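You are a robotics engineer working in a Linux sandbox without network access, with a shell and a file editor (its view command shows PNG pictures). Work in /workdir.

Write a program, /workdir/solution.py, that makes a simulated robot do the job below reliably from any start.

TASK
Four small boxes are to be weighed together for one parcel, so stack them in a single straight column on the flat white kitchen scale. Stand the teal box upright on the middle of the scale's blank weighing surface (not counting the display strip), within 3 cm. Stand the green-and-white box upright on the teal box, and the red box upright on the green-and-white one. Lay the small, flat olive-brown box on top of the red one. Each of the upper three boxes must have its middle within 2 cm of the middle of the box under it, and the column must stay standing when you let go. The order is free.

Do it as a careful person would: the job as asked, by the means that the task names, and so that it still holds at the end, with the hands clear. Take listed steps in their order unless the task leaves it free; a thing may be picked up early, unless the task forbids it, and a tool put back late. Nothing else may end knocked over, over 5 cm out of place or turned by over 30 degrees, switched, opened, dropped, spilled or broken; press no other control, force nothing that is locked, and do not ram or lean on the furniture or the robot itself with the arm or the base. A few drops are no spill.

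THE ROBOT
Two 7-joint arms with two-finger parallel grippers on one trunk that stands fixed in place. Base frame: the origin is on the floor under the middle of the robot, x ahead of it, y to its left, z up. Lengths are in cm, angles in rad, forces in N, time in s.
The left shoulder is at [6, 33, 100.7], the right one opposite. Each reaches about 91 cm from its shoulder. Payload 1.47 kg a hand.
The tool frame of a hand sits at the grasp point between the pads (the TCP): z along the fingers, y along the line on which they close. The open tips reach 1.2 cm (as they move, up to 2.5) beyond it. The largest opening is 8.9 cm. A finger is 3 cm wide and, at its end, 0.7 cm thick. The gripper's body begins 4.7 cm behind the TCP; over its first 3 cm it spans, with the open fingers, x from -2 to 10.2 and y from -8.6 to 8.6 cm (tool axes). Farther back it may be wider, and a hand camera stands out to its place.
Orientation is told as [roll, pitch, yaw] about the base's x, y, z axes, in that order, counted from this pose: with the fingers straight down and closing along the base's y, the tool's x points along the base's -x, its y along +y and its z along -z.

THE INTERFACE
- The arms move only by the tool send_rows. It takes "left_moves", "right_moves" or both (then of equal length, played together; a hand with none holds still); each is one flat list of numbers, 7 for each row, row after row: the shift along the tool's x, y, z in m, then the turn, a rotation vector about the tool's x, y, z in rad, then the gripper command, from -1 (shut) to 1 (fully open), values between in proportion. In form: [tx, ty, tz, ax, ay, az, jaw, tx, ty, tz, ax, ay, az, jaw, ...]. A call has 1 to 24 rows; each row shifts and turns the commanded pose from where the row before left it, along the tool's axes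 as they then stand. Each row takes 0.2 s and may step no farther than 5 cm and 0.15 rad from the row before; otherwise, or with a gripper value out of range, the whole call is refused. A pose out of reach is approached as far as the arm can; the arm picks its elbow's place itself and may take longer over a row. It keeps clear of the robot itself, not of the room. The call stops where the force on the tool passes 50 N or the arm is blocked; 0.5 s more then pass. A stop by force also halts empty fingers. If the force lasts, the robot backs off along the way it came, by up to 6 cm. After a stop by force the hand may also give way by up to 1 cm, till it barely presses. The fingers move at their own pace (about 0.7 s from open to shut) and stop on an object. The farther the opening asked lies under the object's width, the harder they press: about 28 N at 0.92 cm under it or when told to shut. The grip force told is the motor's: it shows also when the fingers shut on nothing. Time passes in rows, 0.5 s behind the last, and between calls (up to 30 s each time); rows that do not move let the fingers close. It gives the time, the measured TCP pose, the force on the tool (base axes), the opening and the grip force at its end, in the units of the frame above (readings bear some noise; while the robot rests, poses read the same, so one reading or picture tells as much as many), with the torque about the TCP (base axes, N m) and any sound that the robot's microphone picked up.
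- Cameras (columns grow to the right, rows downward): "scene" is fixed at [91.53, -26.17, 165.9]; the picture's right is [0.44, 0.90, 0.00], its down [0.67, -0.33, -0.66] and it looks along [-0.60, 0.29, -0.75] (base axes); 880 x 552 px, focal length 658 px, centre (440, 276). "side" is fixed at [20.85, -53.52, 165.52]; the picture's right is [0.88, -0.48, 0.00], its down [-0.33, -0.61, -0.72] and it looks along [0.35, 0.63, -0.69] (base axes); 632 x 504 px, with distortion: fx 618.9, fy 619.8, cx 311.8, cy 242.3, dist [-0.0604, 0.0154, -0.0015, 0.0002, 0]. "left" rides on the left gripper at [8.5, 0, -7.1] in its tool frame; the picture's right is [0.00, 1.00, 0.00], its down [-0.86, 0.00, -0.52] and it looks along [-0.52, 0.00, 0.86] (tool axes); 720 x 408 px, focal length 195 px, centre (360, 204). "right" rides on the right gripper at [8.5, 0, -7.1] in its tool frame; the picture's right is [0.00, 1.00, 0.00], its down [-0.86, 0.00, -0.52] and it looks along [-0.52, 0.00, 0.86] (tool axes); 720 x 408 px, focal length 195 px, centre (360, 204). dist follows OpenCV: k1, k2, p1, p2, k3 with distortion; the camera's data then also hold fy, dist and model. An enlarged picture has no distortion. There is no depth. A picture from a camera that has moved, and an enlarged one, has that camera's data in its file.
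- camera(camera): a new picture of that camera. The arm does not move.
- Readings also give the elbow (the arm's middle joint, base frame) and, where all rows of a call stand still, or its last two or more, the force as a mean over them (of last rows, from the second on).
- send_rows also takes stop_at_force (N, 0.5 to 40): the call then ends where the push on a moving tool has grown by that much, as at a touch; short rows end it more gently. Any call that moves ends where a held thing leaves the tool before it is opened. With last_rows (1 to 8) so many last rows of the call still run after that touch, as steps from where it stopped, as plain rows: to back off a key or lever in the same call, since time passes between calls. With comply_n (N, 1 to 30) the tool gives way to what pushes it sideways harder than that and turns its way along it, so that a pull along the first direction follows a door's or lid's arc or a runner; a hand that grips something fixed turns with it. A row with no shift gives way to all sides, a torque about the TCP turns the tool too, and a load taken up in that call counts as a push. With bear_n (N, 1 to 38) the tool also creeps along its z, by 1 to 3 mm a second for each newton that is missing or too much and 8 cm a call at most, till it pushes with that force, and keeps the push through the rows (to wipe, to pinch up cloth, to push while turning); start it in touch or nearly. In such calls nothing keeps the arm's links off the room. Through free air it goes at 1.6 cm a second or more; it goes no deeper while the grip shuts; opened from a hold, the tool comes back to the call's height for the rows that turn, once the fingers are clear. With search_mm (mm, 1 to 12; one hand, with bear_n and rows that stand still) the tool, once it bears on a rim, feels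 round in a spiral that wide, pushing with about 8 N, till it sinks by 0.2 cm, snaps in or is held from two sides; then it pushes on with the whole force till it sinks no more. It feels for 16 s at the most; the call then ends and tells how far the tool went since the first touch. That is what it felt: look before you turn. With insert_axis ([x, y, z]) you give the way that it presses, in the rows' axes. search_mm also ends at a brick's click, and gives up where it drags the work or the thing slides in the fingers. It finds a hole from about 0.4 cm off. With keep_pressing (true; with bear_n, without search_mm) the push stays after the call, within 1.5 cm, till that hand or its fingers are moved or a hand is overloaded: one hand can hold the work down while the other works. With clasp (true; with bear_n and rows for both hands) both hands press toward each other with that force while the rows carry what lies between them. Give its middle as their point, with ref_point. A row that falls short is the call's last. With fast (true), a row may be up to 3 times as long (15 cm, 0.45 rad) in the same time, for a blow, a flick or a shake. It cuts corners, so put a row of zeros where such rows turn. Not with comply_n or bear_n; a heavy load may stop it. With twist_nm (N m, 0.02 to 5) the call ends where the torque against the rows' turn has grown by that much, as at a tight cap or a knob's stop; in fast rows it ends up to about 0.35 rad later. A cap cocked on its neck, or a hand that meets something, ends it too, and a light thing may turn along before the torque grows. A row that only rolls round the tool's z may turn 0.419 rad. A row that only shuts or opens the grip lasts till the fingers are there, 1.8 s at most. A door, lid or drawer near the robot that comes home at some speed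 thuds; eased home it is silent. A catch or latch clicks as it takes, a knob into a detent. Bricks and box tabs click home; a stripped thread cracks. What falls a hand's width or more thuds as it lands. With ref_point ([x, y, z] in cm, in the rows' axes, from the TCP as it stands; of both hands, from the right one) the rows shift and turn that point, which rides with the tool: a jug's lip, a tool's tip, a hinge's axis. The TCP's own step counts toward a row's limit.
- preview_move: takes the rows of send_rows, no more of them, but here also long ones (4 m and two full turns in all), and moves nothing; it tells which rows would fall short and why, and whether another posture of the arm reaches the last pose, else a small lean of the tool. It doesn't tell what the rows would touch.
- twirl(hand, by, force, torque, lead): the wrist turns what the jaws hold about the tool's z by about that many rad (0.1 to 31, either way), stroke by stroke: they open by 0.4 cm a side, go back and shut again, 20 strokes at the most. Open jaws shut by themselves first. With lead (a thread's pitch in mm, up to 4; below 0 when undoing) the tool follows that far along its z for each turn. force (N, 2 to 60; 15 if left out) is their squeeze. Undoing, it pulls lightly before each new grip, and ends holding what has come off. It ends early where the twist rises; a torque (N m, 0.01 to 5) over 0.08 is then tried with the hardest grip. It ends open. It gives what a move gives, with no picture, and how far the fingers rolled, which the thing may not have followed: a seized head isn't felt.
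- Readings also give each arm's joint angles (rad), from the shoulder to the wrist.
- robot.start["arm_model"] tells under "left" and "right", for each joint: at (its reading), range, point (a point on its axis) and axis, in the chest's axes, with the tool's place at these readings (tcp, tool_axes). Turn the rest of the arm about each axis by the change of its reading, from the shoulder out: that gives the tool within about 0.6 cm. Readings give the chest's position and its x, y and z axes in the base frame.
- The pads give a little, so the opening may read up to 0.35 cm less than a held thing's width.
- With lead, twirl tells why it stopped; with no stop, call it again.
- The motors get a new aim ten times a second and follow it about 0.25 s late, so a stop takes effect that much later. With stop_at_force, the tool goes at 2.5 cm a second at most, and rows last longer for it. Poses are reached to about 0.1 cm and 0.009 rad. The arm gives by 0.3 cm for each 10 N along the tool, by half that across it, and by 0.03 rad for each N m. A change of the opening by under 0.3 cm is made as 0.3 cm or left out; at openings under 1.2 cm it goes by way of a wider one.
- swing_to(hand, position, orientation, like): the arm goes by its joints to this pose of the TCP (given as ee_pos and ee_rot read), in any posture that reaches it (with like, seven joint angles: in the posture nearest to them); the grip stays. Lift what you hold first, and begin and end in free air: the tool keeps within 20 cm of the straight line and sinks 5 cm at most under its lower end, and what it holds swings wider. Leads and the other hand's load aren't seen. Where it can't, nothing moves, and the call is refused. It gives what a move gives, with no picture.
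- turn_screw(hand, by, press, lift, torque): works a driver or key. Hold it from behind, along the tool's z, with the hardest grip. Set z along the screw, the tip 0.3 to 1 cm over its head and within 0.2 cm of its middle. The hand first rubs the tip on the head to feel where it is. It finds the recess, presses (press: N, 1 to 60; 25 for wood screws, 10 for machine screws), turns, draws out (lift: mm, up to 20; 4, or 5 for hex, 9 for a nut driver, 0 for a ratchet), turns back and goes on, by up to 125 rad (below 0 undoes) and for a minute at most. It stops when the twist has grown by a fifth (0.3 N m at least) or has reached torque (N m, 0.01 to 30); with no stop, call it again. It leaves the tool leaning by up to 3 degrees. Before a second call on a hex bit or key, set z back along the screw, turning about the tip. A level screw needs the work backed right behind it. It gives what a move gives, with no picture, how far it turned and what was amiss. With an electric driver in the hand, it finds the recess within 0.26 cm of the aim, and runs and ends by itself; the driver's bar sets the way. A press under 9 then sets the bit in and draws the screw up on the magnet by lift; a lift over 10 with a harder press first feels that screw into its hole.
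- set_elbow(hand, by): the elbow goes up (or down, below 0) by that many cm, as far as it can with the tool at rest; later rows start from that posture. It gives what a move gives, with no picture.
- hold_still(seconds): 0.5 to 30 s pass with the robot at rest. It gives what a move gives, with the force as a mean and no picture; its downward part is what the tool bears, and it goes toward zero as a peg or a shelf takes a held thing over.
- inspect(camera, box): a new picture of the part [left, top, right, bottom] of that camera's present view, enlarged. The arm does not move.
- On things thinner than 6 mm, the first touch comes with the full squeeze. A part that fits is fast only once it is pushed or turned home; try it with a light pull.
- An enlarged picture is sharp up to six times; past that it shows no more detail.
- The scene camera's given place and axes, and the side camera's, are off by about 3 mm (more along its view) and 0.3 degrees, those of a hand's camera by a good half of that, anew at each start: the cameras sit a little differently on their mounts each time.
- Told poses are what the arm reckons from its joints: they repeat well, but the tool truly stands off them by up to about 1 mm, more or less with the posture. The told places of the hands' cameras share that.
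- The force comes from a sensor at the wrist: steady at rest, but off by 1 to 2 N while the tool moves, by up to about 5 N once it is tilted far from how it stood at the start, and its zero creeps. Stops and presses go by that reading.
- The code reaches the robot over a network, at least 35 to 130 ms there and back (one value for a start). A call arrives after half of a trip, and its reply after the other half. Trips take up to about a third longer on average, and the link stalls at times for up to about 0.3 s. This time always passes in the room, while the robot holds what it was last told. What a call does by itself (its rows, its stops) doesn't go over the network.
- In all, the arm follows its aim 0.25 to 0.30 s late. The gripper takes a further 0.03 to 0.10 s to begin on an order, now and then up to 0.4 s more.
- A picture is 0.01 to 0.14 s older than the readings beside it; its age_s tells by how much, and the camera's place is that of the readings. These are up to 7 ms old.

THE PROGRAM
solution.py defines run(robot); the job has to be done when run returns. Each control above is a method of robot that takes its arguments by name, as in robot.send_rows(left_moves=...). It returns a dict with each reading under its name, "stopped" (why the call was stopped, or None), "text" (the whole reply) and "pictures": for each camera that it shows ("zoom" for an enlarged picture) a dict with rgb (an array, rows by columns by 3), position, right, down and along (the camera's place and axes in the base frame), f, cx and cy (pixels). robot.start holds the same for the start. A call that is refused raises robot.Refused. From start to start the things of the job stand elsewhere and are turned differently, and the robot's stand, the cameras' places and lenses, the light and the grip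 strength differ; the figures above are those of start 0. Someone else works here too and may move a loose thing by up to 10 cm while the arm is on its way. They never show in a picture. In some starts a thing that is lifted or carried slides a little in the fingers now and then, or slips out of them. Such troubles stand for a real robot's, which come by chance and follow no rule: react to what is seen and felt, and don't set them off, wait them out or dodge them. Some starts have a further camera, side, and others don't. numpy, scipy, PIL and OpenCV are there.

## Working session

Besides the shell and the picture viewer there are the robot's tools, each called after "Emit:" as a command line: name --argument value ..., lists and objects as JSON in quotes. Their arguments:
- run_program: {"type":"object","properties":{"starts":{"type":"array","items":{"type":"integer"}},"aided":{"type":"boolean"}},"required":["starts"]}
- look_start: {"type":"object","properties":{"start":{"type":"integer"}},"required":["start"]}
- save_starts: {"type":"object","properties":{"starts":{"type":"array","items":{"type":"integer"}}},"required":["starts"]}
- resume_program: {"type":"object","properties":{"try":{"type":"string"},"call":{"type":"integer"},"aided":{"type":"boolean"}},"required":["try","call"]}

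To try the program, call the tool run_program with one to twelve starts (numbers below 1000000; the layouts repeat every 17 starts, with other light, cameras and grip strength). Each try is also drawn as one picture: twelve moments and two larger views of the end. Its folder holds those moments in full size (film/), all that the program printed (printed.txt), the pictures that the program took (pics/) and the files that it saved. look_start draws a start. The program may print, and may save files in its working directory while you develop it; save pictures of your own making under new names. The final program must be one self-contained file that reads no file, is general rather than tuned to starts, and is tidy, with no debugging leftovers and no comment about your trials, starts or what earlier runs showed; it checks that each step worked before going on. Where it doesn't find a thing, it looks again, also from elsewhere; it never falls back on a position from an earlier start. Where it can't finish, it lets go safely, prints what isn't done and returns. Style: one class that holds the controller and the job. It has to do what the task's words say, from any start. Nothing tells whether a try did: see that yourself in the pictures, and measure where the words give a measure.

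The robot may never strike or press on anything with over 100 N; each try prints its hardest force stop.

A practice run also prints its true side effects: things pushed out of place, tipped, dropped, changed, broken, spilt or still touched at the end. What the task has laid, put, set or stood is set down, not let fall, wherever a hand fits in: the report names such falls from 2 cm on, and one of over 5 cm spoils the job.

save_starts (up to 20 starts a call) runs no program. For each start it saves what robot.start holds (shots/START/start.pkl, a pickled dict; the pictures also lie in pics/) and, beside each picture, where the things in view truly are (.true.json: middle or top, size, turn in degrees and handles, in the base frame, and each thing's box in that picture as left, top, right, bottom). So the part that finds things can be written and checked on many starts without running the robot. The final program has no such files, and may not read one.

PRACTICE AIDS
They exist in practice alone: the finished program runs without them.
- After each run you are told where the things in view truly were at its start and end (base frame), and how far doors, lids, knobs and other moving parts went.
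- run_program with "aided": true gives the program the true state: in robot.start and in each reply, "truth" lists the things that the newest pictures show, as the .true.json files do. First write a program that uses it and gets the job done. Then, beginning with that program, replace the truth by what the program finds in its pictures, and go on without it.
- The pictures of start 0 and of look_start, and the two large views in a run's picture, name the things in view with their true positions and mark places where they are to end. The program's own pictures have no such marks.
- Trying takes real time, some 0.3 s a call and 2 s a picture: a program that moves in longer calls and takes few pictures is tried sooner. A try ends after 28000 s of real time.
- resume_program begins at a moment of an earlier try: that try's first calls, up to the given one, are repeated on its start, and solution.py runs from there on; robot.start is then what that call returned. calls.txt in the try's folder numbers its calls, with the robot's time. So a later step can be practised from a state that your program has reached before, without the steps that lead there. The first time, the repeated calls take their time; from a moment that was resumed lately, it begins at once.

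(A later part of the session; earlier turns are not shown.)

```bash
cd /workdir; cat > dump.py <<'E'
import pickle, json, sys, os, glob
for i in map(int,sys.argv[1:]):
    s=pickle.load(open(f'shots/{i}/start.pkl','rb'))
    print('==',i,list(s['pictures']), 'L',s['left_ee_pos'],s['left_ee_rot'],'R',s['right_ee_pos'],s['right_ee_rot'],'chest',s['chest position'], 'scene',s['pictures']['scene']['position'],s['pictures']['scene']['f'], s['pictures']['left']['f'])
    seen={}
    for f in sorted(glob.glob(f'shots/{i}/pics/*.true.json')):
        for t in json.load(open(f))['things']:
            k=(t['name'],tuple(t.get('centre',t.get('top'))))
            seen.setdefault(k,(t,[]))[1].append(os.path.basename(f)[4:-10])
    for k,(t,c) in sorted(seen.items()):
        print('   ',k[0].ljust(28),k[1],t.get('size'),t.get('yaw'),t.get('tilt'),t.get('foot_top_z'),c)
E
python3 dump.py $(seq 0 16)
```

```text
== 0 ['scene', 'right', 'left', 'side'] L [35.63, 16.31, 124.42] [0.0, 0.0, 0.0] R [31.06, -7.71, 126.14] [-0.002, -0.002, 0.002] chest [0.01, 0.0, 100.7] scene [ 91.53 -26.17 165.9 ] 657.7 195.3
    chilled dough ball           (55.0, 32.0, 95.2) [4.8, 4.8, 3.2] -90.0 0 [93.6, 96.8] ['left', 'right', 'scene', 'side']
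    chilled dough ball           (57.0, 38.5, 95.2) [4.8, 4.8, 3.2] -90.0 0 [93.6, 96.8] ['left', 'right', 'scene', 'side']
    jar lid box                  (55.4, -3.8, 95.7) [7.5, 4.0, 7.5] -90.0 0 [92.0, 99.5] ['left', 'right', 'scene', 'side']
    jelly powder box             (47.9, 16.0, 95.5) [8.5, 3.0, 7.0] 0.0 0 [92.0, 99.0] ['left', 'right', 'scene', 'side']
    jelly powder box             (61.1, 8.4, 95.5) [8.5, 3.0, 7.0] -90.0 0 [92.0, 99.0] ['left', 'right', 'scene', 'side']
    kitchen scale                (52.0, -19.0, 92.9) [17.0, 22.0, 1.8] 90.0 0 [92.0, 93.8] ['left', 'right', 'scene', 'side']
    kitchen scale pan            (50.2, -19.0, 93.8) [14.6, 14.0] 90.0 None None ['left', 'right', 'scene', 'side']
    kitchen scale tare button    (60.6, -13.5, 93.9) None None None None ['left', 'right', 'scene', 'side']
    pastry board                 (55.0, 38.0, 92.8) [30.0, 20.0, 1.6] -88.0 0 [92.0, 93.6] ['left', 'right', 'scene', 'side']
    toothpick box                (49.0, 9.1, 93.2) [7.5, 4.5, 2.5] -90.0 0 [92.0, 94.5] ['left', 'right', 'scene', 'side']
== 1 ['scene', 'right', 'left', 'side'] L [30.61, 24.45, 117.19] [0.0, 0.0, 0.001] R [31.94, -2.59, 123.45] [0.0, 0.0, -0.002] chest [-0.0, 0.0, 100.72] scene [109.49   4.53 166.34] 758.3 195.3
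    chilled dough ball           (60.0, 42.0, 95.2) [4.8, 4.8, 3.2] -90.0 0 [93.6, 96.8] ['left', 'right', 'scene', 'side']
    jar lid box                  (45.2, 11.9, 95.7) [7.5, 4.0, 7.5] -90.0 0 [92.0, 99.5] ['left', 'right', 'scene', 'side']
    jelly powder box             (67.6, 11.3, 95.5) [8.5, 3.0, 7.0] -90.0 0 [92.0, 99.0] ['left', 'right', 'scene', 'side']
    jelly powder box             (68.1, 20.1, 95.5) [8.5, 3.0, 7.0] 0.0 0 [92.0, 99.0] ['left', 'right', 'scene', 'side']
    kitchen scale                (57.0, -9.0, 92.9) [17.0, 22.0, 1.8] 90.0 0 [92.0, 93.8] ['left', 'right', 'scene', 'side']
    kitchen scale pan            (55.2, -9.0, 93.8) [14.6, 14.0] 90.0 None None ['left', 'right', 'scene', 'side']
    kitchen scale tare button    (65.6, -3.5, 93.9) None None None None ['left', 'right', 'scene', 'side']
    pastry board                 (60.0, 48.0, 92.8) [30.0, 20.0, 1.6] -88.0 0 [92.0, 93.6] ['left', 'right', 'scene', 'side']
    toothpick box                (42.8, 43.2, 93.2) [7.5, 4.5, 2.5] -90.0 0 [92.0, 94.5] ['left', 'right', 'scene', 'side']
== 2 ['scene', 'right', 'left', 'side'] L [31.76, 22.86, 117.36] [0.0, 0.0, -0.002] R [31.55, -5.69, 127.23] [-0.002, 0.0, 0.002] chest [-0.01, -0.02, 100.71] scene [ 59.25 -56.19 161.45] 655.5 195.3
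    chilled dough ball           (60.0, 37.0, 95.2) [4.8, 4.8, 3.2] -90.0 0 [93.6, 96.8] ['left', 'right', 'scene', 'side']
    chilled dough ball           (62.0, 43.5, 95.2) [4.8, 4.8, 3.2] -90.0 0 [93.6, 96.8] ['left', 'right', 'scene', 'side']
    jar lid box                  (43.8, 6.8, 95.7) [7.5, 4.0, 7.5] -90.0 0 [92.0, 99.5] ['left', 'right', 'scene', 'side']
    jelly powder box             (66.4, 1.9, 95.5) [8.5, 3.0, 7.0] -90.0 0 [92.0, 99.0] ['left', 'right', 'scene', 'side']
    jelly powder box             (70.0, 17.6, 95.5) [8.5, 3.0, 7.0] 0.0 0 [92.0, 99.0] ['left', 'right', 'scene', 'side']
    kitchen scale                (57.0, -14.0, 92.9) [17.0, 22.0, 1.8] 90.0 0 [92.0, 93.8] ['left', 'right', 'scene', 'side']
    kitchen scale pan            (55.2, -14.0, 93.8) [14.6, 14.0] 90.0 None None ['left', 'right', 'scene', 'side']
    pastry board                 (60.0, 43.0, 92.8) [30.0, 20.0, 1.6] -88.0 0 [92.0, 93.6] ['left', 'right', 'scene', 'side']
    toothpick box                (45.5, 24.4, 93.2) [7.5, 4.5, 2.5] -90.0 0 [92.0, 94.5] ['left', 'right', 'scene', 'side']
== 3 ['scene', 'right', 'left', 'side'] L [36.19, 14.91, 121.24] [0.0, 0.0, 0.0] R [30.21, -10.7, 127.16] [0.0, 0.0, 0.0] chest [0.01, 0.0, 100.68] scene [ 51.57 -47.93 172.55] 691.3 195.3
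    chilled dough ball           (60.0, 32.0, 95.2) [4.8, 4.8, 3.2] -90.0 0 [93.6, 96.8] ['left', 'right', 'scene', 'side']
    chilled dough ball           (62.0, 38.5, 95.2) [4.8, 4.8, 3.2] -90.0 0 [93.6, 96.8] ['left', 'right', 'scene', 'side']
    jar lid box                  (55.6, 2.5, 95.7) [7.5, 4.0, 7.5] -90.0 0 [92.0, 99.5] ['left', 'right', 'scene', 'side']
    jelly powder box             (68.2, 0.7, 95.5) [8.5, 3.0, 7.0] -90.0 0 [92.0, 99.0] ['left', 'right', 'scene', 'side']
    jelly powder box             (68.3, 9.6, 95.5) [8.5, 3.0, 7.0] 0.0 0 [92.0, 99.0] ['left', 'right', 'scene', 'side']
    kitchen scale                (57.0, -19.0, 92.9) [17.0, 22.0, 1.8] 90.0 0 [92.0, 93.8] ['left', 'right', 'scene', 'side']
    kitchen scale pan            (55.2, -19.0, 93.8) [14.6, 14.0] 90.0 None None ['left', 'right', 'scene', 'side']
    pastry board                 (60.0, 38.0, 92.8) [30.0, 20.0, 1.6] -88.0 0 [92.0, 93.6] ['left', 'right', 'scene', 'side']
    stirring spoon               (48.5, 36.0, 160.3) [38.7, 5.9, 1.2] 170.0 90 [141.0, 179.7] ['left', 'right', 'scene', 'side']
    toothpick box                (50.1, 17.0, 93.2) [7.5, 4.5, 2.5] -90.0 0 [92.0, 94.5] ['left', 'right', 'scene', 'side']
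== 4 ['scene', 'right', 'left', 'side'] L [30.69, 24.32, 125.06] [0.0, 0.0, 0.0] R [32.04, -0.22, 121.6] [0.0, 0.0, 0.0] chest [-0.01, -0.01, 100.7] scene [111.53  27.24 155.52] 758.3 195.3
    chilled dough ball           (55.0, 42.0, 95.2) [4.8, 4.8, 3.2] -90.0 0 [93.6, 96.8] ['left', 'right', 'scene', 'side']
    jar lid box                  (43.7, 6.4, 95.7) [7.5, 4.0, 7.5] -90.0 0 [92.0, 99.5] ['left', 'right', 'scene', 'side']
    jelly powder box             (56.4, 29.0, 95.5) [8.5, 3.0, 7.0] 0.0 0 [92.0, 99.0] ['left', 'right', 'scene', 'side']
    jelly powder box             (64.3, 16.4, 95.5) [8.5, 3.0, 7.0] -90.0 0 [92.0, 99.0] ['left', 'right', 'scene', 'side']
    kitchen scale                (52.0, -9.0, 92.9) [17.0, 22.0, 1.8] 90.0 0 [92.0, 93.8] ['left', 'right', 'scene', 'side']
    kitchen scale pan            (50.2, -9.0, 93.8) [14.6, 14.0] 90.0 None None ['left', 'right', 'scene', 'side']
    kitchen scale tare button    (60.6, -3.5, 93.9) None None None None ['left', 'right', 'scene', 'side']
    toothpick box                (39.7, 41.1, 93.2) [7.5, 4.5, 2.5] -90.0 0 [92.0, 94.5] ['left', 'right', 'scene', 'side']
== 5 ['scene', 'right', 'left', 'side'] L [29.22, 13.22, 126.91] [0.0, 0.0, 0.0] R [36.57, -13.97, 124.58] [0.0, 0.0, 0.002] chest [0.01, -0.0, 100.72] scene [109.17  17.19 156.5 ] 646.5 195.3
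    jar lid box                  (52.6, 2.3, 95.7) [7.5, 4.0, 7.5] -90.0 0 [92.0, 99.5] ['left', 'right', 'scene', 'side']
    jelly powder box             (65.2, 1.4, 95.5) [8.5, 3.0, 7.0] -90.0 0 [92.0, 99.0] ['left', 'right', 'scene', 'side']
    jelly powder box             (68.0, 19.5, 95.5) [8.5, 3.0, 7.0] 0.0 0 [92.0, 99.0] ['left', 'right', 'scene', 'side']
    kitchen scale                (57.0, -14.0, 92.9) [17.0, 22.0, 1.8] 90.0 0 [92.0, 93.8] ['left', 'right', 'scene', 'side']
    kitchen scale pan            (55.2, -14.0, 93.8) [14.6, 14.0] 90.0 None None ['left', 'right', 'scene', 'side']
    kitchen scale tare button    (65.6, -8.5, 93.9) None None None None ['left', 'right', 'scene', 'side']
    toothpick box                (54.5, 20.6, 93.2) [7.5, 4.5, 2.5] -90.0 0 [92.0, 94.5] ['left', 'right', 'scene', 'side']
== 6 ['scene', 'right', 'left', 'side'] L [35.6, 16.32, 124.44] [0.0, 0.0, -0.001] R [37.26, -11.94, 118.17] [0.0, 0.0, 0.0] chest [-0.01, -0.01, 100.7] scene [ 78.4  -43.32 166.27] 607.9 195.3
    chilled dough ball           (55.0, 32.0, 95.2) [4.8, 4.8, 3.2] -90.0 0 [93.6, 96.8] ['left', 'right', 'scene', 'side']
    chilled dough ball           (57.0, 38.5, 95.2) [4.8, 4.8, 3.2] -90.0 0 [93.6, 96.8] ['left', 'right', 'scene', 'side']
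    jar lid box                  (66.6, -1.8, 95.7) [7.5, 4.0, 7.5] -90.0 0 [92.0, 99.5] ['left', 'right', 'scene', 'side']
    jelly powder box             (59.4, -2.8, 95.5) [8.5, 3.0, 7.0] -90.0 0 [92.0, 99.0] ['left', 'right', 'scene', 'side']
    jelly powder box             (61.6, 11.0, 95.5) [8.5, 3.0, 7.0] 0.0 0 [92.0, 99.0] ['left', 'right', 'scene', 'side']
    kitchen scale                (52.0, -19.0, 92.9) [17.0, 22.0, 1.8] 90.0 0 [92.0, 93.8] ['left', 'right', 'scene', 'side']
    kitchen scale pan            (50.2, -19.0, 93.8) [14.6, 14.0] 90.0 None None ['left', 'right', 'scene', 'side']
    kitchen scale tare button    (60.6, -13.5, 93.9) None None None None ['left', 'right', 'scene', 'side']
    pastry board                 (55.0, 38.0, 92.8) [30.0, 20.0, 1.6] -88.0 0 [92.0, 93.6] ['left', 'right', 'scene', 'side']
    pie plate                    (74.0, -17.0, 93.2) [17.0, 16.2, 2.4] -90.0 0 [92.0, 94.4] ['left', 'right', 'scene', 'side']
    stirring spoon               (43.5, 36.0, 160.3) [38.7, 5.9, 1.2] 170.0 90 [141.0, 179.7] ['left', 'right', 'scene', 'side']
    toothpick box                (47.8, 9.1, 93.2) [7.5, 4.5, 2.5] -90.0 0 [92.0, 94.5] ['left', 'right', 'scene', 'side']
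== 7 ['scene', 'right', 'left', 'side'] L [36.15, 15.09, 119.28] [0.0, 0.0, 0.0] R [30.81, -8.82, 127.67] [0.0, 0.0, 0.0] chest [-0.0, -0.0, 100.71] scene [ 58.89 -67.74 152.15] 662.1 195.3
    chilled dough ball           (55.0, 32.0, 95.2) [4.8, 4.8, 3.2] -90.0 0 [93.6, 96.8] ['left', 'right', 'scene', 'side']
    chilled dough ball           (55.0, 45.0, 95.2) [4.8, 4.8, 3.2] -90.0 0 [93.6, 96.8] ['left', 'right', 'scene', 'side']
    chilled dough ball           (57.0, 38.5, 95.2) [4.8, 4.8, 3.2] -90.0 0 [93.6, 96.8] ['left', 'right', 'scene', 'side']
    jar lid box                  (41.8, -2.0, 95.7) [7.5, 4.0, 7.5] -90.0 0 [92.0, 99.5] ['left', 'right', 'scene', 'side']
    jelly powder box             (58.4, 3.0, 95.5) [8.5, 3.0, 7.0] -90.0 0 [92.0, 99.0] ['left', 'right', 'scene', 'side']
    jelly powder box             (62.0, 16.5, 95.5) [8.5, 3.0, 7.0] 0.0 0 [92.0, 99.0] ['left', 'right', 'scene', 'side']
    kitchen scale                (52.0, -19.0, 92.9) [17.0, 22.0, 1.8] 90.0 0 [92.0, 93.8] ['left', 'right', 'scene', 'side']
    kitchen scale pan            (50.2, -19.0, 93.8) [14.6, 14.0] 90.0 None None ['left', 'right', 'scene', 'side']
    pastry board                 (55.0, 38.0, 92.8) [30.0, 20.0, 1.6] -88.0 0 [92.0, 93.6] ['left', 'right', 'scene', 'side']
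    toothpick box                (53.0, 15.6, 93.2) [7.5, 4.5, 2.5] -90.0 0 [92.0, 94.5] ['left', 'right', 'scene', 'side']
== 8 ['scene', 'right', 'left', 'side'] L [32.56, 21.76, 119.44] [0.0, 0.0, -0.001] R [36.03, -15.35, 124.66] [0.0, -0.002, 0.0] chest [-0.01, -0.02, 100.72] scene [ 82.09 -38.4  171.2 ] 563.1 195.3
    chilled dough ball           (60.0, 32.0, 95.2) [4.8, 4.8, 3.2] -90.0 0 [93.6, 96.8] ['left', 'right', 'scene', 'side']
    chilled dough ball           (60.0, 45.0, 95.2) [4.8, 4.8, 3.2] -90.0 0 [93.6, 96.8] ['left', 'right', 'scene', 'side']
    chilled dough ball           (62.0, 38.5, 95.2) [4.8, 4.8, 3.2] -90.0 0 [93.6, 96.8] ['left', 'right', 'scene', 'side']
    jar lid box                  (42.9, 10.5, 95.7) [7.5, 4.0, 7.5] -90.0 0 [92.0, 99.5] ['left', 'right', 'scene', 'side']
    jelly powder box             (58.8, -3.6, 95.5) [8.5, 3.0, 7.0] -90.0 0 [92.0, 99.0] ['left', 'right', 'scene', 'side']
    jelly powder box             (68.8, 14.6, 95.5) [8.5, 3.0, 7.0] 0.0 0 [92.0, 99.0] ['left', 'right', 'scene', 'side']
    kitchen scale                (57.0, -19.0, 92.9) [17.0, 22.0, 1.8] 90.0 0 [92.0, 93.8] ['left', 'right', 'scene', 'side']
    kitchen scale pan            (55.2, -19.0, 93.8) [14.6, 14.0] 90.0 None None ['left', 'right', 'scene', 'side']
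    kitchen scale tare button    (65.6, -13.5, 93.9) None None None None ['left', 'right', 'scene', 'side']
    pastry board                 (60.0, 38.0, 92.8) [30.0, 20.0, 1.6] -88.0 0 [92.0, 93.6] ['left', 'right', 'scene', 'side']
    stirring spoon               (48.5, 36.0, 160.3) [38.7, 5.9, 1.2] 170.0 90 [141.0, 179.7] ['left', 'right', 'scene', 'side']
    toothpick box                (53.7, 16.7, 93.2) [7.5, 4.5, 2.5] -90.0 0 [92.0, 94.5] ['left', 'right', 'scene', 'side']
== 9 ['scene', 'right', 'left', 'side'] L [35.57, 16.48, 126.53] [0.0, 0.0, 0.0] R [35.23, -17.15, 118.67] [0.0, 0.0, 0.0] chest [-0.0, -0.0, 100.7] scene [ 73.61 -45.21 168.57] 586.5 195.3
    chilled dough ball           (55.0, 32.0, 95.2) [4.8, 4.8, 3.2] -90.0 0 [93.6, 96.8] ['left', 'right', 'scene', 'side']
    chilled dough ball           (57.0, 38.5, 95.2) [4.8, 4.8, 3.2] -90.0 0 [93.6, 96.8] ['left', 'right', 'scene', 'side']
    jar lid box                  (37.2, -17.5, 95.7) [7.5, 4.0, 7.5] -90.0 0 [92.0, 99.5] ['left', 'right', 'scene', 'side']
    jelly powder box             (59.2, 17.7, 95.5) [8.5, 3.0, 7.0] 0.0 0 [92.0, 99.0] ['left', 'right', 'scene', 'side']
    jelly powder box             (64.4, 1.6, 95.5) [8.5, 3.0, 7.0] -90.0 0 [92.0, 99.0] ['left', 'right', 'scene', 'side']
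    kitchen scale                (52.0, -19.0, 92.9) [17.0, 22.0, 1.8] 90.0 0 [92.0, 93.8] ['left', 'right', 'scene', 'side']
    kitchen scale pan            (50.2, -19.0, 93.8) [14.6, 14.0] 90.0 None None ['left', 'right', 'scene', 'side']
    kitchen scale tare button    (60.6, -13.5, 93.9) None None None None ['left', 'right', 'scene', 'side']
    pastry board                 (55.0, 38.0, 92.8) [30.0, 20.0, 1.6] -88.0 0 [92.0, 93.6] ['left', 'right', 'scene', 'side']
    toothpick box                (42.7, 10.5, 93.2) [7.5, 4.5, 2.5] -90.0 0 [92.0, 94.5] ['left', 'right', 'scene', 'side']
== 10 ['scene', 'right', 'left', 'side'] L [30.09, 25.06, 117.14] [0.0, 0.0, 0.0] R [41.0, -52.51, 120.85] [0.0, 0.0, 0.0] chest [-0.01, -0.01, 100.7] scene [118.66  -5.39 165.86] 703.4 195.3
    chilled dough ball           (55.0, 42.0, 95.2) [4.8, 4.8, 3.2] -90.0 0 [93.6, 96.8] ['left', 'right', 'scene', 'side']
    chilled dough ball           (55.0, 55.0, 95.2) [4.8, 4.8, 3.2] -90.0 0 [93.6, 96.8] ['left', 'right', 'scene', 'side']
    chilled dough ball           (57.0, 48.5, 95.2) [4.8, 4.8, 3.2] -90.0 0 [93.6, 96.8] ['left', 'right', 'scene', 'side']
    jar lid box                  (68.7, 11.6, 95.7) [7.5, 4.0, 7.5] -90.0 0 [92.0, 99.5] ['left', 'right', 'scene', 'side']
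    jelly powder box             (57.5, 28.1, 95.5) [8.5, 3.0, 7.0] 0.0 0 [92.0, 99.0] ['left', 'right', 'scene', 'side']
    jelly powder box             (70.8, 21.1, 95.5) [8.5, 3.0, 7.0] -90.0 0 [92.0, 99.0] ['left', 'right', 'scene', 'side']
    kitchen scale pan            (50.2, -9.0, 93.8) [14.6, 14.0] 90.0 None None ['left', 'right', 'scene', 'side']
    pastry board                 (55.0, 48.0, 92.8) [30.0, 20.0, 1.6] -88.0 0 [92.0, 93.6] ['left', 'right', 'scene', 'side']
    stirring spoon               (43.5, 46.0, 160.3) [38.7, 5.9, 1.2] 170.0 90 [141.0, 179.7] ['left', 'right', 'scene', 'side']
    toothpick box                (48.2, 8.7, 93.2) [7.5, 4.5, 2.5] -90.0 0 [92.0, 94.5] ['left', 'right', 'scene', 'side']
== 11 ['scene', 'right', 'left', 'side'] L [35.52, 16.53, 120.54] [0.0, 0.002, 0.002] R [29.52, -12.51, 127.69] [0.0, -0.002, 0.0] chest [0.01, 0.0, 100.72] scene [ 76.79  26.97 172.91] 610.4 195.3
    chilled dough ball           (55.0, 37.0, 95.2) [4.8, 4.8, 3.2] -90.0 0 [93.6, 96.8] ['left', 'right', 'scene', 'side']
    chilled dough ball           (57.0, 43.5, 95.2) [4.8, 4.8, 3.2] -90.0 0 [93.6, 96.8] ['left', 'right', 'scene', 'side']
    jar lid box                  (38.3, 3.8, 95.7) [7.5, 4.0, 7.5] -90.0 0 [92.0, 99.5] ['left', 'right', 'scene', 'side']
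    jelly powder box             (56.7, 0.1, 95.5) [8.5, 3.0, 7.0] -90.0 0 [92.0, 99.0] ['left', 'right', 'scene', 'side']
    jelly powder box             (61.8, 12.6, 95.5) [8.5, 3.0, 7.0] 0.0 0 [92.0, 99.0] ['left', 'right', 'scene', 'side']
    kitchen scale                (52.0, -14.0, 92.9) [17.0, 22.0, 1.8] 90.0 0 [92.0, 93.8] ['left', 'right', 'scene', 'side']
    kitchen scale pan            (50.2, -14.0, 93.8) [14.6, 14.0] 90.0 None None ['left', 'right', 'scene', 'side']
    kitchen scale tare button    (60.6, -8.5, 93.9) None None None None ['left', 'right', 'scene', 'side']
    pastry board                 (55.0, 43.0, 92.8) [30.0, 20.0, 1.6] -88.0 0 [92.0, 93.6] ['left', 'right', 'scene', 'side']
    toothpick box                (49.2, 16.2, 93.2) [7.5, 4.5, 2.5] -90.0 0 [92.0, 94.5] ['left', 'right', 'scene', 'side']
== 12 ['scene', 'right', 'left', 'side'] L [34.87, 17.81, 121.37] [0.0, 0.002, 0.0] R [32.72, -32.96, 122.93] [0.002, 0.002, 0.0] chest [0.01, -0.0, 100.69] scene [ 78.67  54.73 159.14] 726.7 195.3
    chilled dough ball           (50.0, 32.0, 95.2) [4.8, 4.8, 3.2] -90.0 0 [93.6, 96.8] ['left', 'right', 'scene', 'side']
    chilled dough ball           (50.0, 45.0, 95.2) [4.8, 4.8, 3.2] -90.0 0 [93.6, 96.8] ['left', 'right', 'scene', 'side']
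    chilled dough ball           (52.0, 38.5, 95.2) [4.8, 4.8, 3.2] -90.0 0 [93.6, 96.8] ['left', 'right', 'scene', 'side']
    jar lid box                  (45.8, -1.6, 95.7) [7.5, 4.0, 7.5] -90.0 0 [92.0, 99.5] ['left', 'right', 'scene', 'side']
    jelly powder box             (56.9, 7.4, 95.5) [8.5, 3.0, 7.0] 0.0 0 [92.0, 99.0] ['left', 'right', 'scene', 'side']
    jelly powder box             (58.3, -2.1, 95.5) [8.5, 3.0, 7.0] -90.0 0 [92.0, 99.0] ['left', 'right', 'scene', 'side']
    kitchen scale                (47.0, -19.0, 92.9) [17.0, 22.0, 1.8] 90.0 0 [92.0, 93.8] ['left', 'right', 'scene', 'side']
    kitchen scale pan            (45.2, -19.0, 93.8) [14.6, 14.0] 90.0 None None ['left', 'right', 'scene', 'side']
    kitchen scale tare button    (55.6, -13.5, 93.9) None None None None ['left', 'right', 'scene', 'side']
    pastry board                 (50.0, 38.0, 92.8) [30.0, 20.0, 1.6] -88.0 0 [92.0, 93.6] ['left', 'right', 'scene', 'side']
    stirring spoon               (38.5, 36.0, 160.3) [38.7, 5.9, 1.2] 170.0 90 [141.0, 179.7] ['left', 'right', 'scene', 'side']
    toothpick box                (34.4, 28.1, 93.2) [7.5, 4.5, 2.5] -91.0 0 [92.0, 94.5] ['left', 'right', 'scene', 'side']
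== 13 ['scene', 'right', 'left', 'side'] L [33.94, 19.53, 122.04] [0.0, 0.0, -0.002] R [38.3, -8.1, 120.29] [0.0, 0.0, 0.0] chest [-0.0, -0.02, 100.71] scene [ 84.83  40.65 168.06] 624.3 195.3
    chilled dough ball           (60.0, 37.0, 95.2) [4.8, 4.8, 3.2] -90.0 0 [93.6, 96.8] ['left', 'right', 'scene', 'side']
    jar lid box                  (54.5, 2.6, 95.7) [7.5, 4.0, 7.5] -90.0 0 [92.0, 99.5] ['left', 'right', 'scene', 'side']
    jelly powder box             (66.6, 23.6, 95.5) [8.5, 3.0, 7.0] 0.0 0 [92.0, 99.0] ['left', 'right', 'scene', 'side']
    jelly powder box             (71.5, 6.6, 95.5) [8.5, 3.0, 7.0] -90.0 0 [92.0, 99.0] ['left', 'right', 'scene', 'side']
    kitchen scale                (57.0, -14.0, 92.9) [17.0, 22.0, 1.8] 90.0 0 [92.0, 93.8] ['left', 'right', 'scene', 'side']
    kitchen scale pan            (55.2, -14.0, 93.8) [14.6, 14.0] 90.0 None None ['left', 'right', 'scene', 'side']
    kitchen scale tare button    (65.6, -8.5, 93.9) None None None None ['left', 'right', 'scene', 'side']
    stirring spoon               (48.5, 41.0, 160.3) [38.7, 5.9, 1.2] 170.0 90 [141.0, 179.7] ['left', 'right', 'scene', 'side']
    toothpick box                (45.2, 22.3, 93.2) [7.5, 4.5, 2.5] -90.0 0 [92.0, 94.5] ['left', 'right', 'scene', 'side']
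== 14 ['scene', 'right', 'left', 'side'] L [34.19, 19.03, 118.41] [0.002, 0.0, -0.002] R [37.16, -12.31, 122.22] [0.0, 0.0, 0.0] chest [0.01, 0.02, 100.7] scene [ 92.58   8.07 173.11] 586.3 195.3
    chilled dough ball           (55.0, 32.0, 95.2) [4.8, 4.8, 3.2] -90.0 0 [93.6, 96.8] ['left', 'right', 'scene', 'side']
    chilled dough ball           (55.0, 45.0, 95.2) [4.8, 4.8, 3.2] -90.0 0 [93.6, 96.8] ['left', 'right', 'scene', 'side']
    chilled dough ball           (57.0, 38.5, 95.2) [4.8, 4.8, 3.2] -90.0 0 [93.6, 96.8] ['left', 'right', 'scene', 'side']
    jar lid box                  (38.7, -1.9, 95.7) [7.5, 4.0, 7.5] -90.0 0 [92.0, 99.5] ['left', 'right', 'scene', 'side']
    jelly powder box             (55.5, -0.9, 95.5) [8.5, 3.0, 7.0] -90.0 0 [92.0, 99.0] ['left', 'right', 'scene', 'side']
    jelly powder box             (64.4, 13.5, 95.5) [8.5, 3.0, 7.0] 0.0 0 [92.0, 99.0] ['left', 'right', 'scene', 'side']
    kitchen scale                (52.0, -19.0, 92.9) [17.0, 22.0, 1.8] 90.0 0 [92.0, 93.8] ['left', 'right', 'scene', 'side']
    kitchen scale pan            (50.2, -19.0, 93.8) [14.6, 14.0] 90.0 None None ['left', 'right', 'scene', 'side']
    kitchen scale tare button    (60.6, -13.5, 93.9) None None None None ['left', 'right', 'scene', 'side']
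    pastry board                 (55.0, 38.0, 92.8) [30.0, 20.0, 1.6] -88.0 0 [92.0, 93.6] ['left', 'right', 'scene', 'side']
    stirring spoon               (43.5, 36.0, 160.3) [38.7, 5.9, 1.2] 170.0 90 [141.0, 179.7] ['left', 'right', 'scene', 'side']
    toothpick box                (38.0, 23.8, 93.2) [7.5, 4.5, 2.5] -90.0 0 [92.0, 94.5] ['left', 'right', 'scene', 'side']
== 15 ['scene', 'right', 'left', 'side'] L [36.27, 14.93, 124.43] [0.0, -0.002, -0.002] R [34.41, -18.67, 119.7] [0.0, 0.0, 0.002] chest [-0.01, -0.01, 100.7] scene [103.76 -36.59 149.87] 657.7 195.3
    chilled dough ball           (60.0, 32.0, 95.2) [4.8, 4.8, 3.2] -90.0 0 [93.6, 96.8] ['left', 'right', 'scene', 'side']
    jar lid box                  (42.7, -20.0, 95.7) [7.5, 4.0, 7.5] -90.0 0 [92.0, 99.5] ['left', 'right', 'scene', 'side']
    jelly powder box             (61.3, -3.0, 95.5) [8.5, 3.0, 7.0] -90.0 0 [92.0, 99.0] ['left', 'right', 'scene', 'side']
    jelly powder box             (63.3, 11.5, 95.5) [8.5, 3.0, 7.0] 0.0 0 [92.0, 99.0] ['left', 'right', 'scene', 'side']
    kitchen scale                (57.0, -19.0, 92.9) [17.0, 22.0, 1.8] 90.0 0 [92.0, 93.8] ['left', 'right', 'scene', 'side']
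    kitchen scale pan            (55.2, -19.0, 93.8) [14.6, 14.0] 90.0 None None ['left', 'right', 'scene', 'side']
    kitchen scale tare button    (65.6, -13.5, 93.9) None None None None ['left', 'right', 'scene', 'side']
    toothpick box                (42.6, 14.2, 93.2) [7.5, 4.5, 2.5] -90.0 0 [92.0, 94.5] ['left', 'right', 'scene', 'side']
== 16 ['scene', 'right', 'left', 'side'] L [34.96, 17.69, 118.13] [-0.002, 0.0, 0.0] R [38.22, -8.54, 120.09] [0.0, 0.0, 0.0] chest [0.0, -0.0, 100.7] scene [109.54 -13.14 148.28] 733.4 195.3
    chilled dough ball           (55.0, 37.0, 95.2) [4.8, 4.8, 3.2] -90.0 0 [93.6, 96.8] ['left', 'right', 'scene', 'side']
    chilled dough ball           (55.0, 50.0, 95.2) [4.8, 4.8, 3.2] -90.0 0 [93.6, 96.8] ['left', 'right', 'scene', 'side']
    chilled dough ball           (57.0, 43.5, 95.2) [4.8, 4.8, 3.2] -90.0 0 [93.6, 96.8] ['left', 'right', 'scene', 'side']
    jar lid box                  (43.3, 10.3, 95.7) [7.5, 4.0, 7.5] -90.0 0 [92.0, 99.5] ['left', 'right', 'scene', 'side']
    jelly powder box             (53.1, 1.8, 95.5) [8.5, 3.0, 7.0] -90.0 0 [92.0, 99.0] ['left', 'right', 'scene', 'side']
    jelly powder box             (61.6, 15.8, 95.5) [8.5, 3.0, 7.0] 0.0 0 [92.0, 99.0] ['left', 'right', 'scene', 'side']
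    kitchen scale                (52.0, -14.0, 92.9) [17.0, 22.0, 1.8] 90.0 0 [92.0, 93.8] ['left', 'right', 'scene', 'side']
    kitchen scale pan            (50.2, -14.0, 93.8) [14.6, 14.0] 90.0 None None ['left', 'right', 'scene', 'side']
    kitchen scale tare button    (60.6, -8.5, 93.9) None None None None ['left', 'right', 'scene', 'side']
    pastry board                 (55.0, 43.0, 92.8) [30.0, 20.0, 1.6] -88.0 0 [92.0, 93.6] ['left', 'right', 'scene', 'side']
    toothpick box                (38.5, 24.0, 93.2) [7.5, 4.5, 2.5] -90.0 0 [92.0, 94.5] ['left', 'right', 'scene', 'side']
```

```bash
cd /workdir; mkdir -p dev; cat > dev/mont.py <<'E'
import pickle, sys, cv2, numpy as np
cam=sys.argv[1]; out=sys.argv[2]; ids=list(map(int,sys.argv[3:]))
ims=[]
for i in ids:
    s=pickle.load(open(f'shots/{i}/start.pkl','rb'))
    im=s['pictures'][cam]['rgb'][...,::-1].copy()
    cv2.putText(im,str(i),(10,30),0,1,(0,0,255),2); ims.append(im)
while len(ims)%2: ims.append(ims[0]*0)
cv2.imwrite(out,np.vstack([np.hstack(ims[k:k+2]) for k in range(0,len(ims),2)]))
E
python3 dev/mont.py scene dev/m0.png 0 1 2 3 4 5; python3 dev/mont.py scene dev/m1.png 6 7 8 9 10 11; python3 dev/mont.py scene dev/m2.png 12 13 14 15 16
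```

```text
(no output)
```

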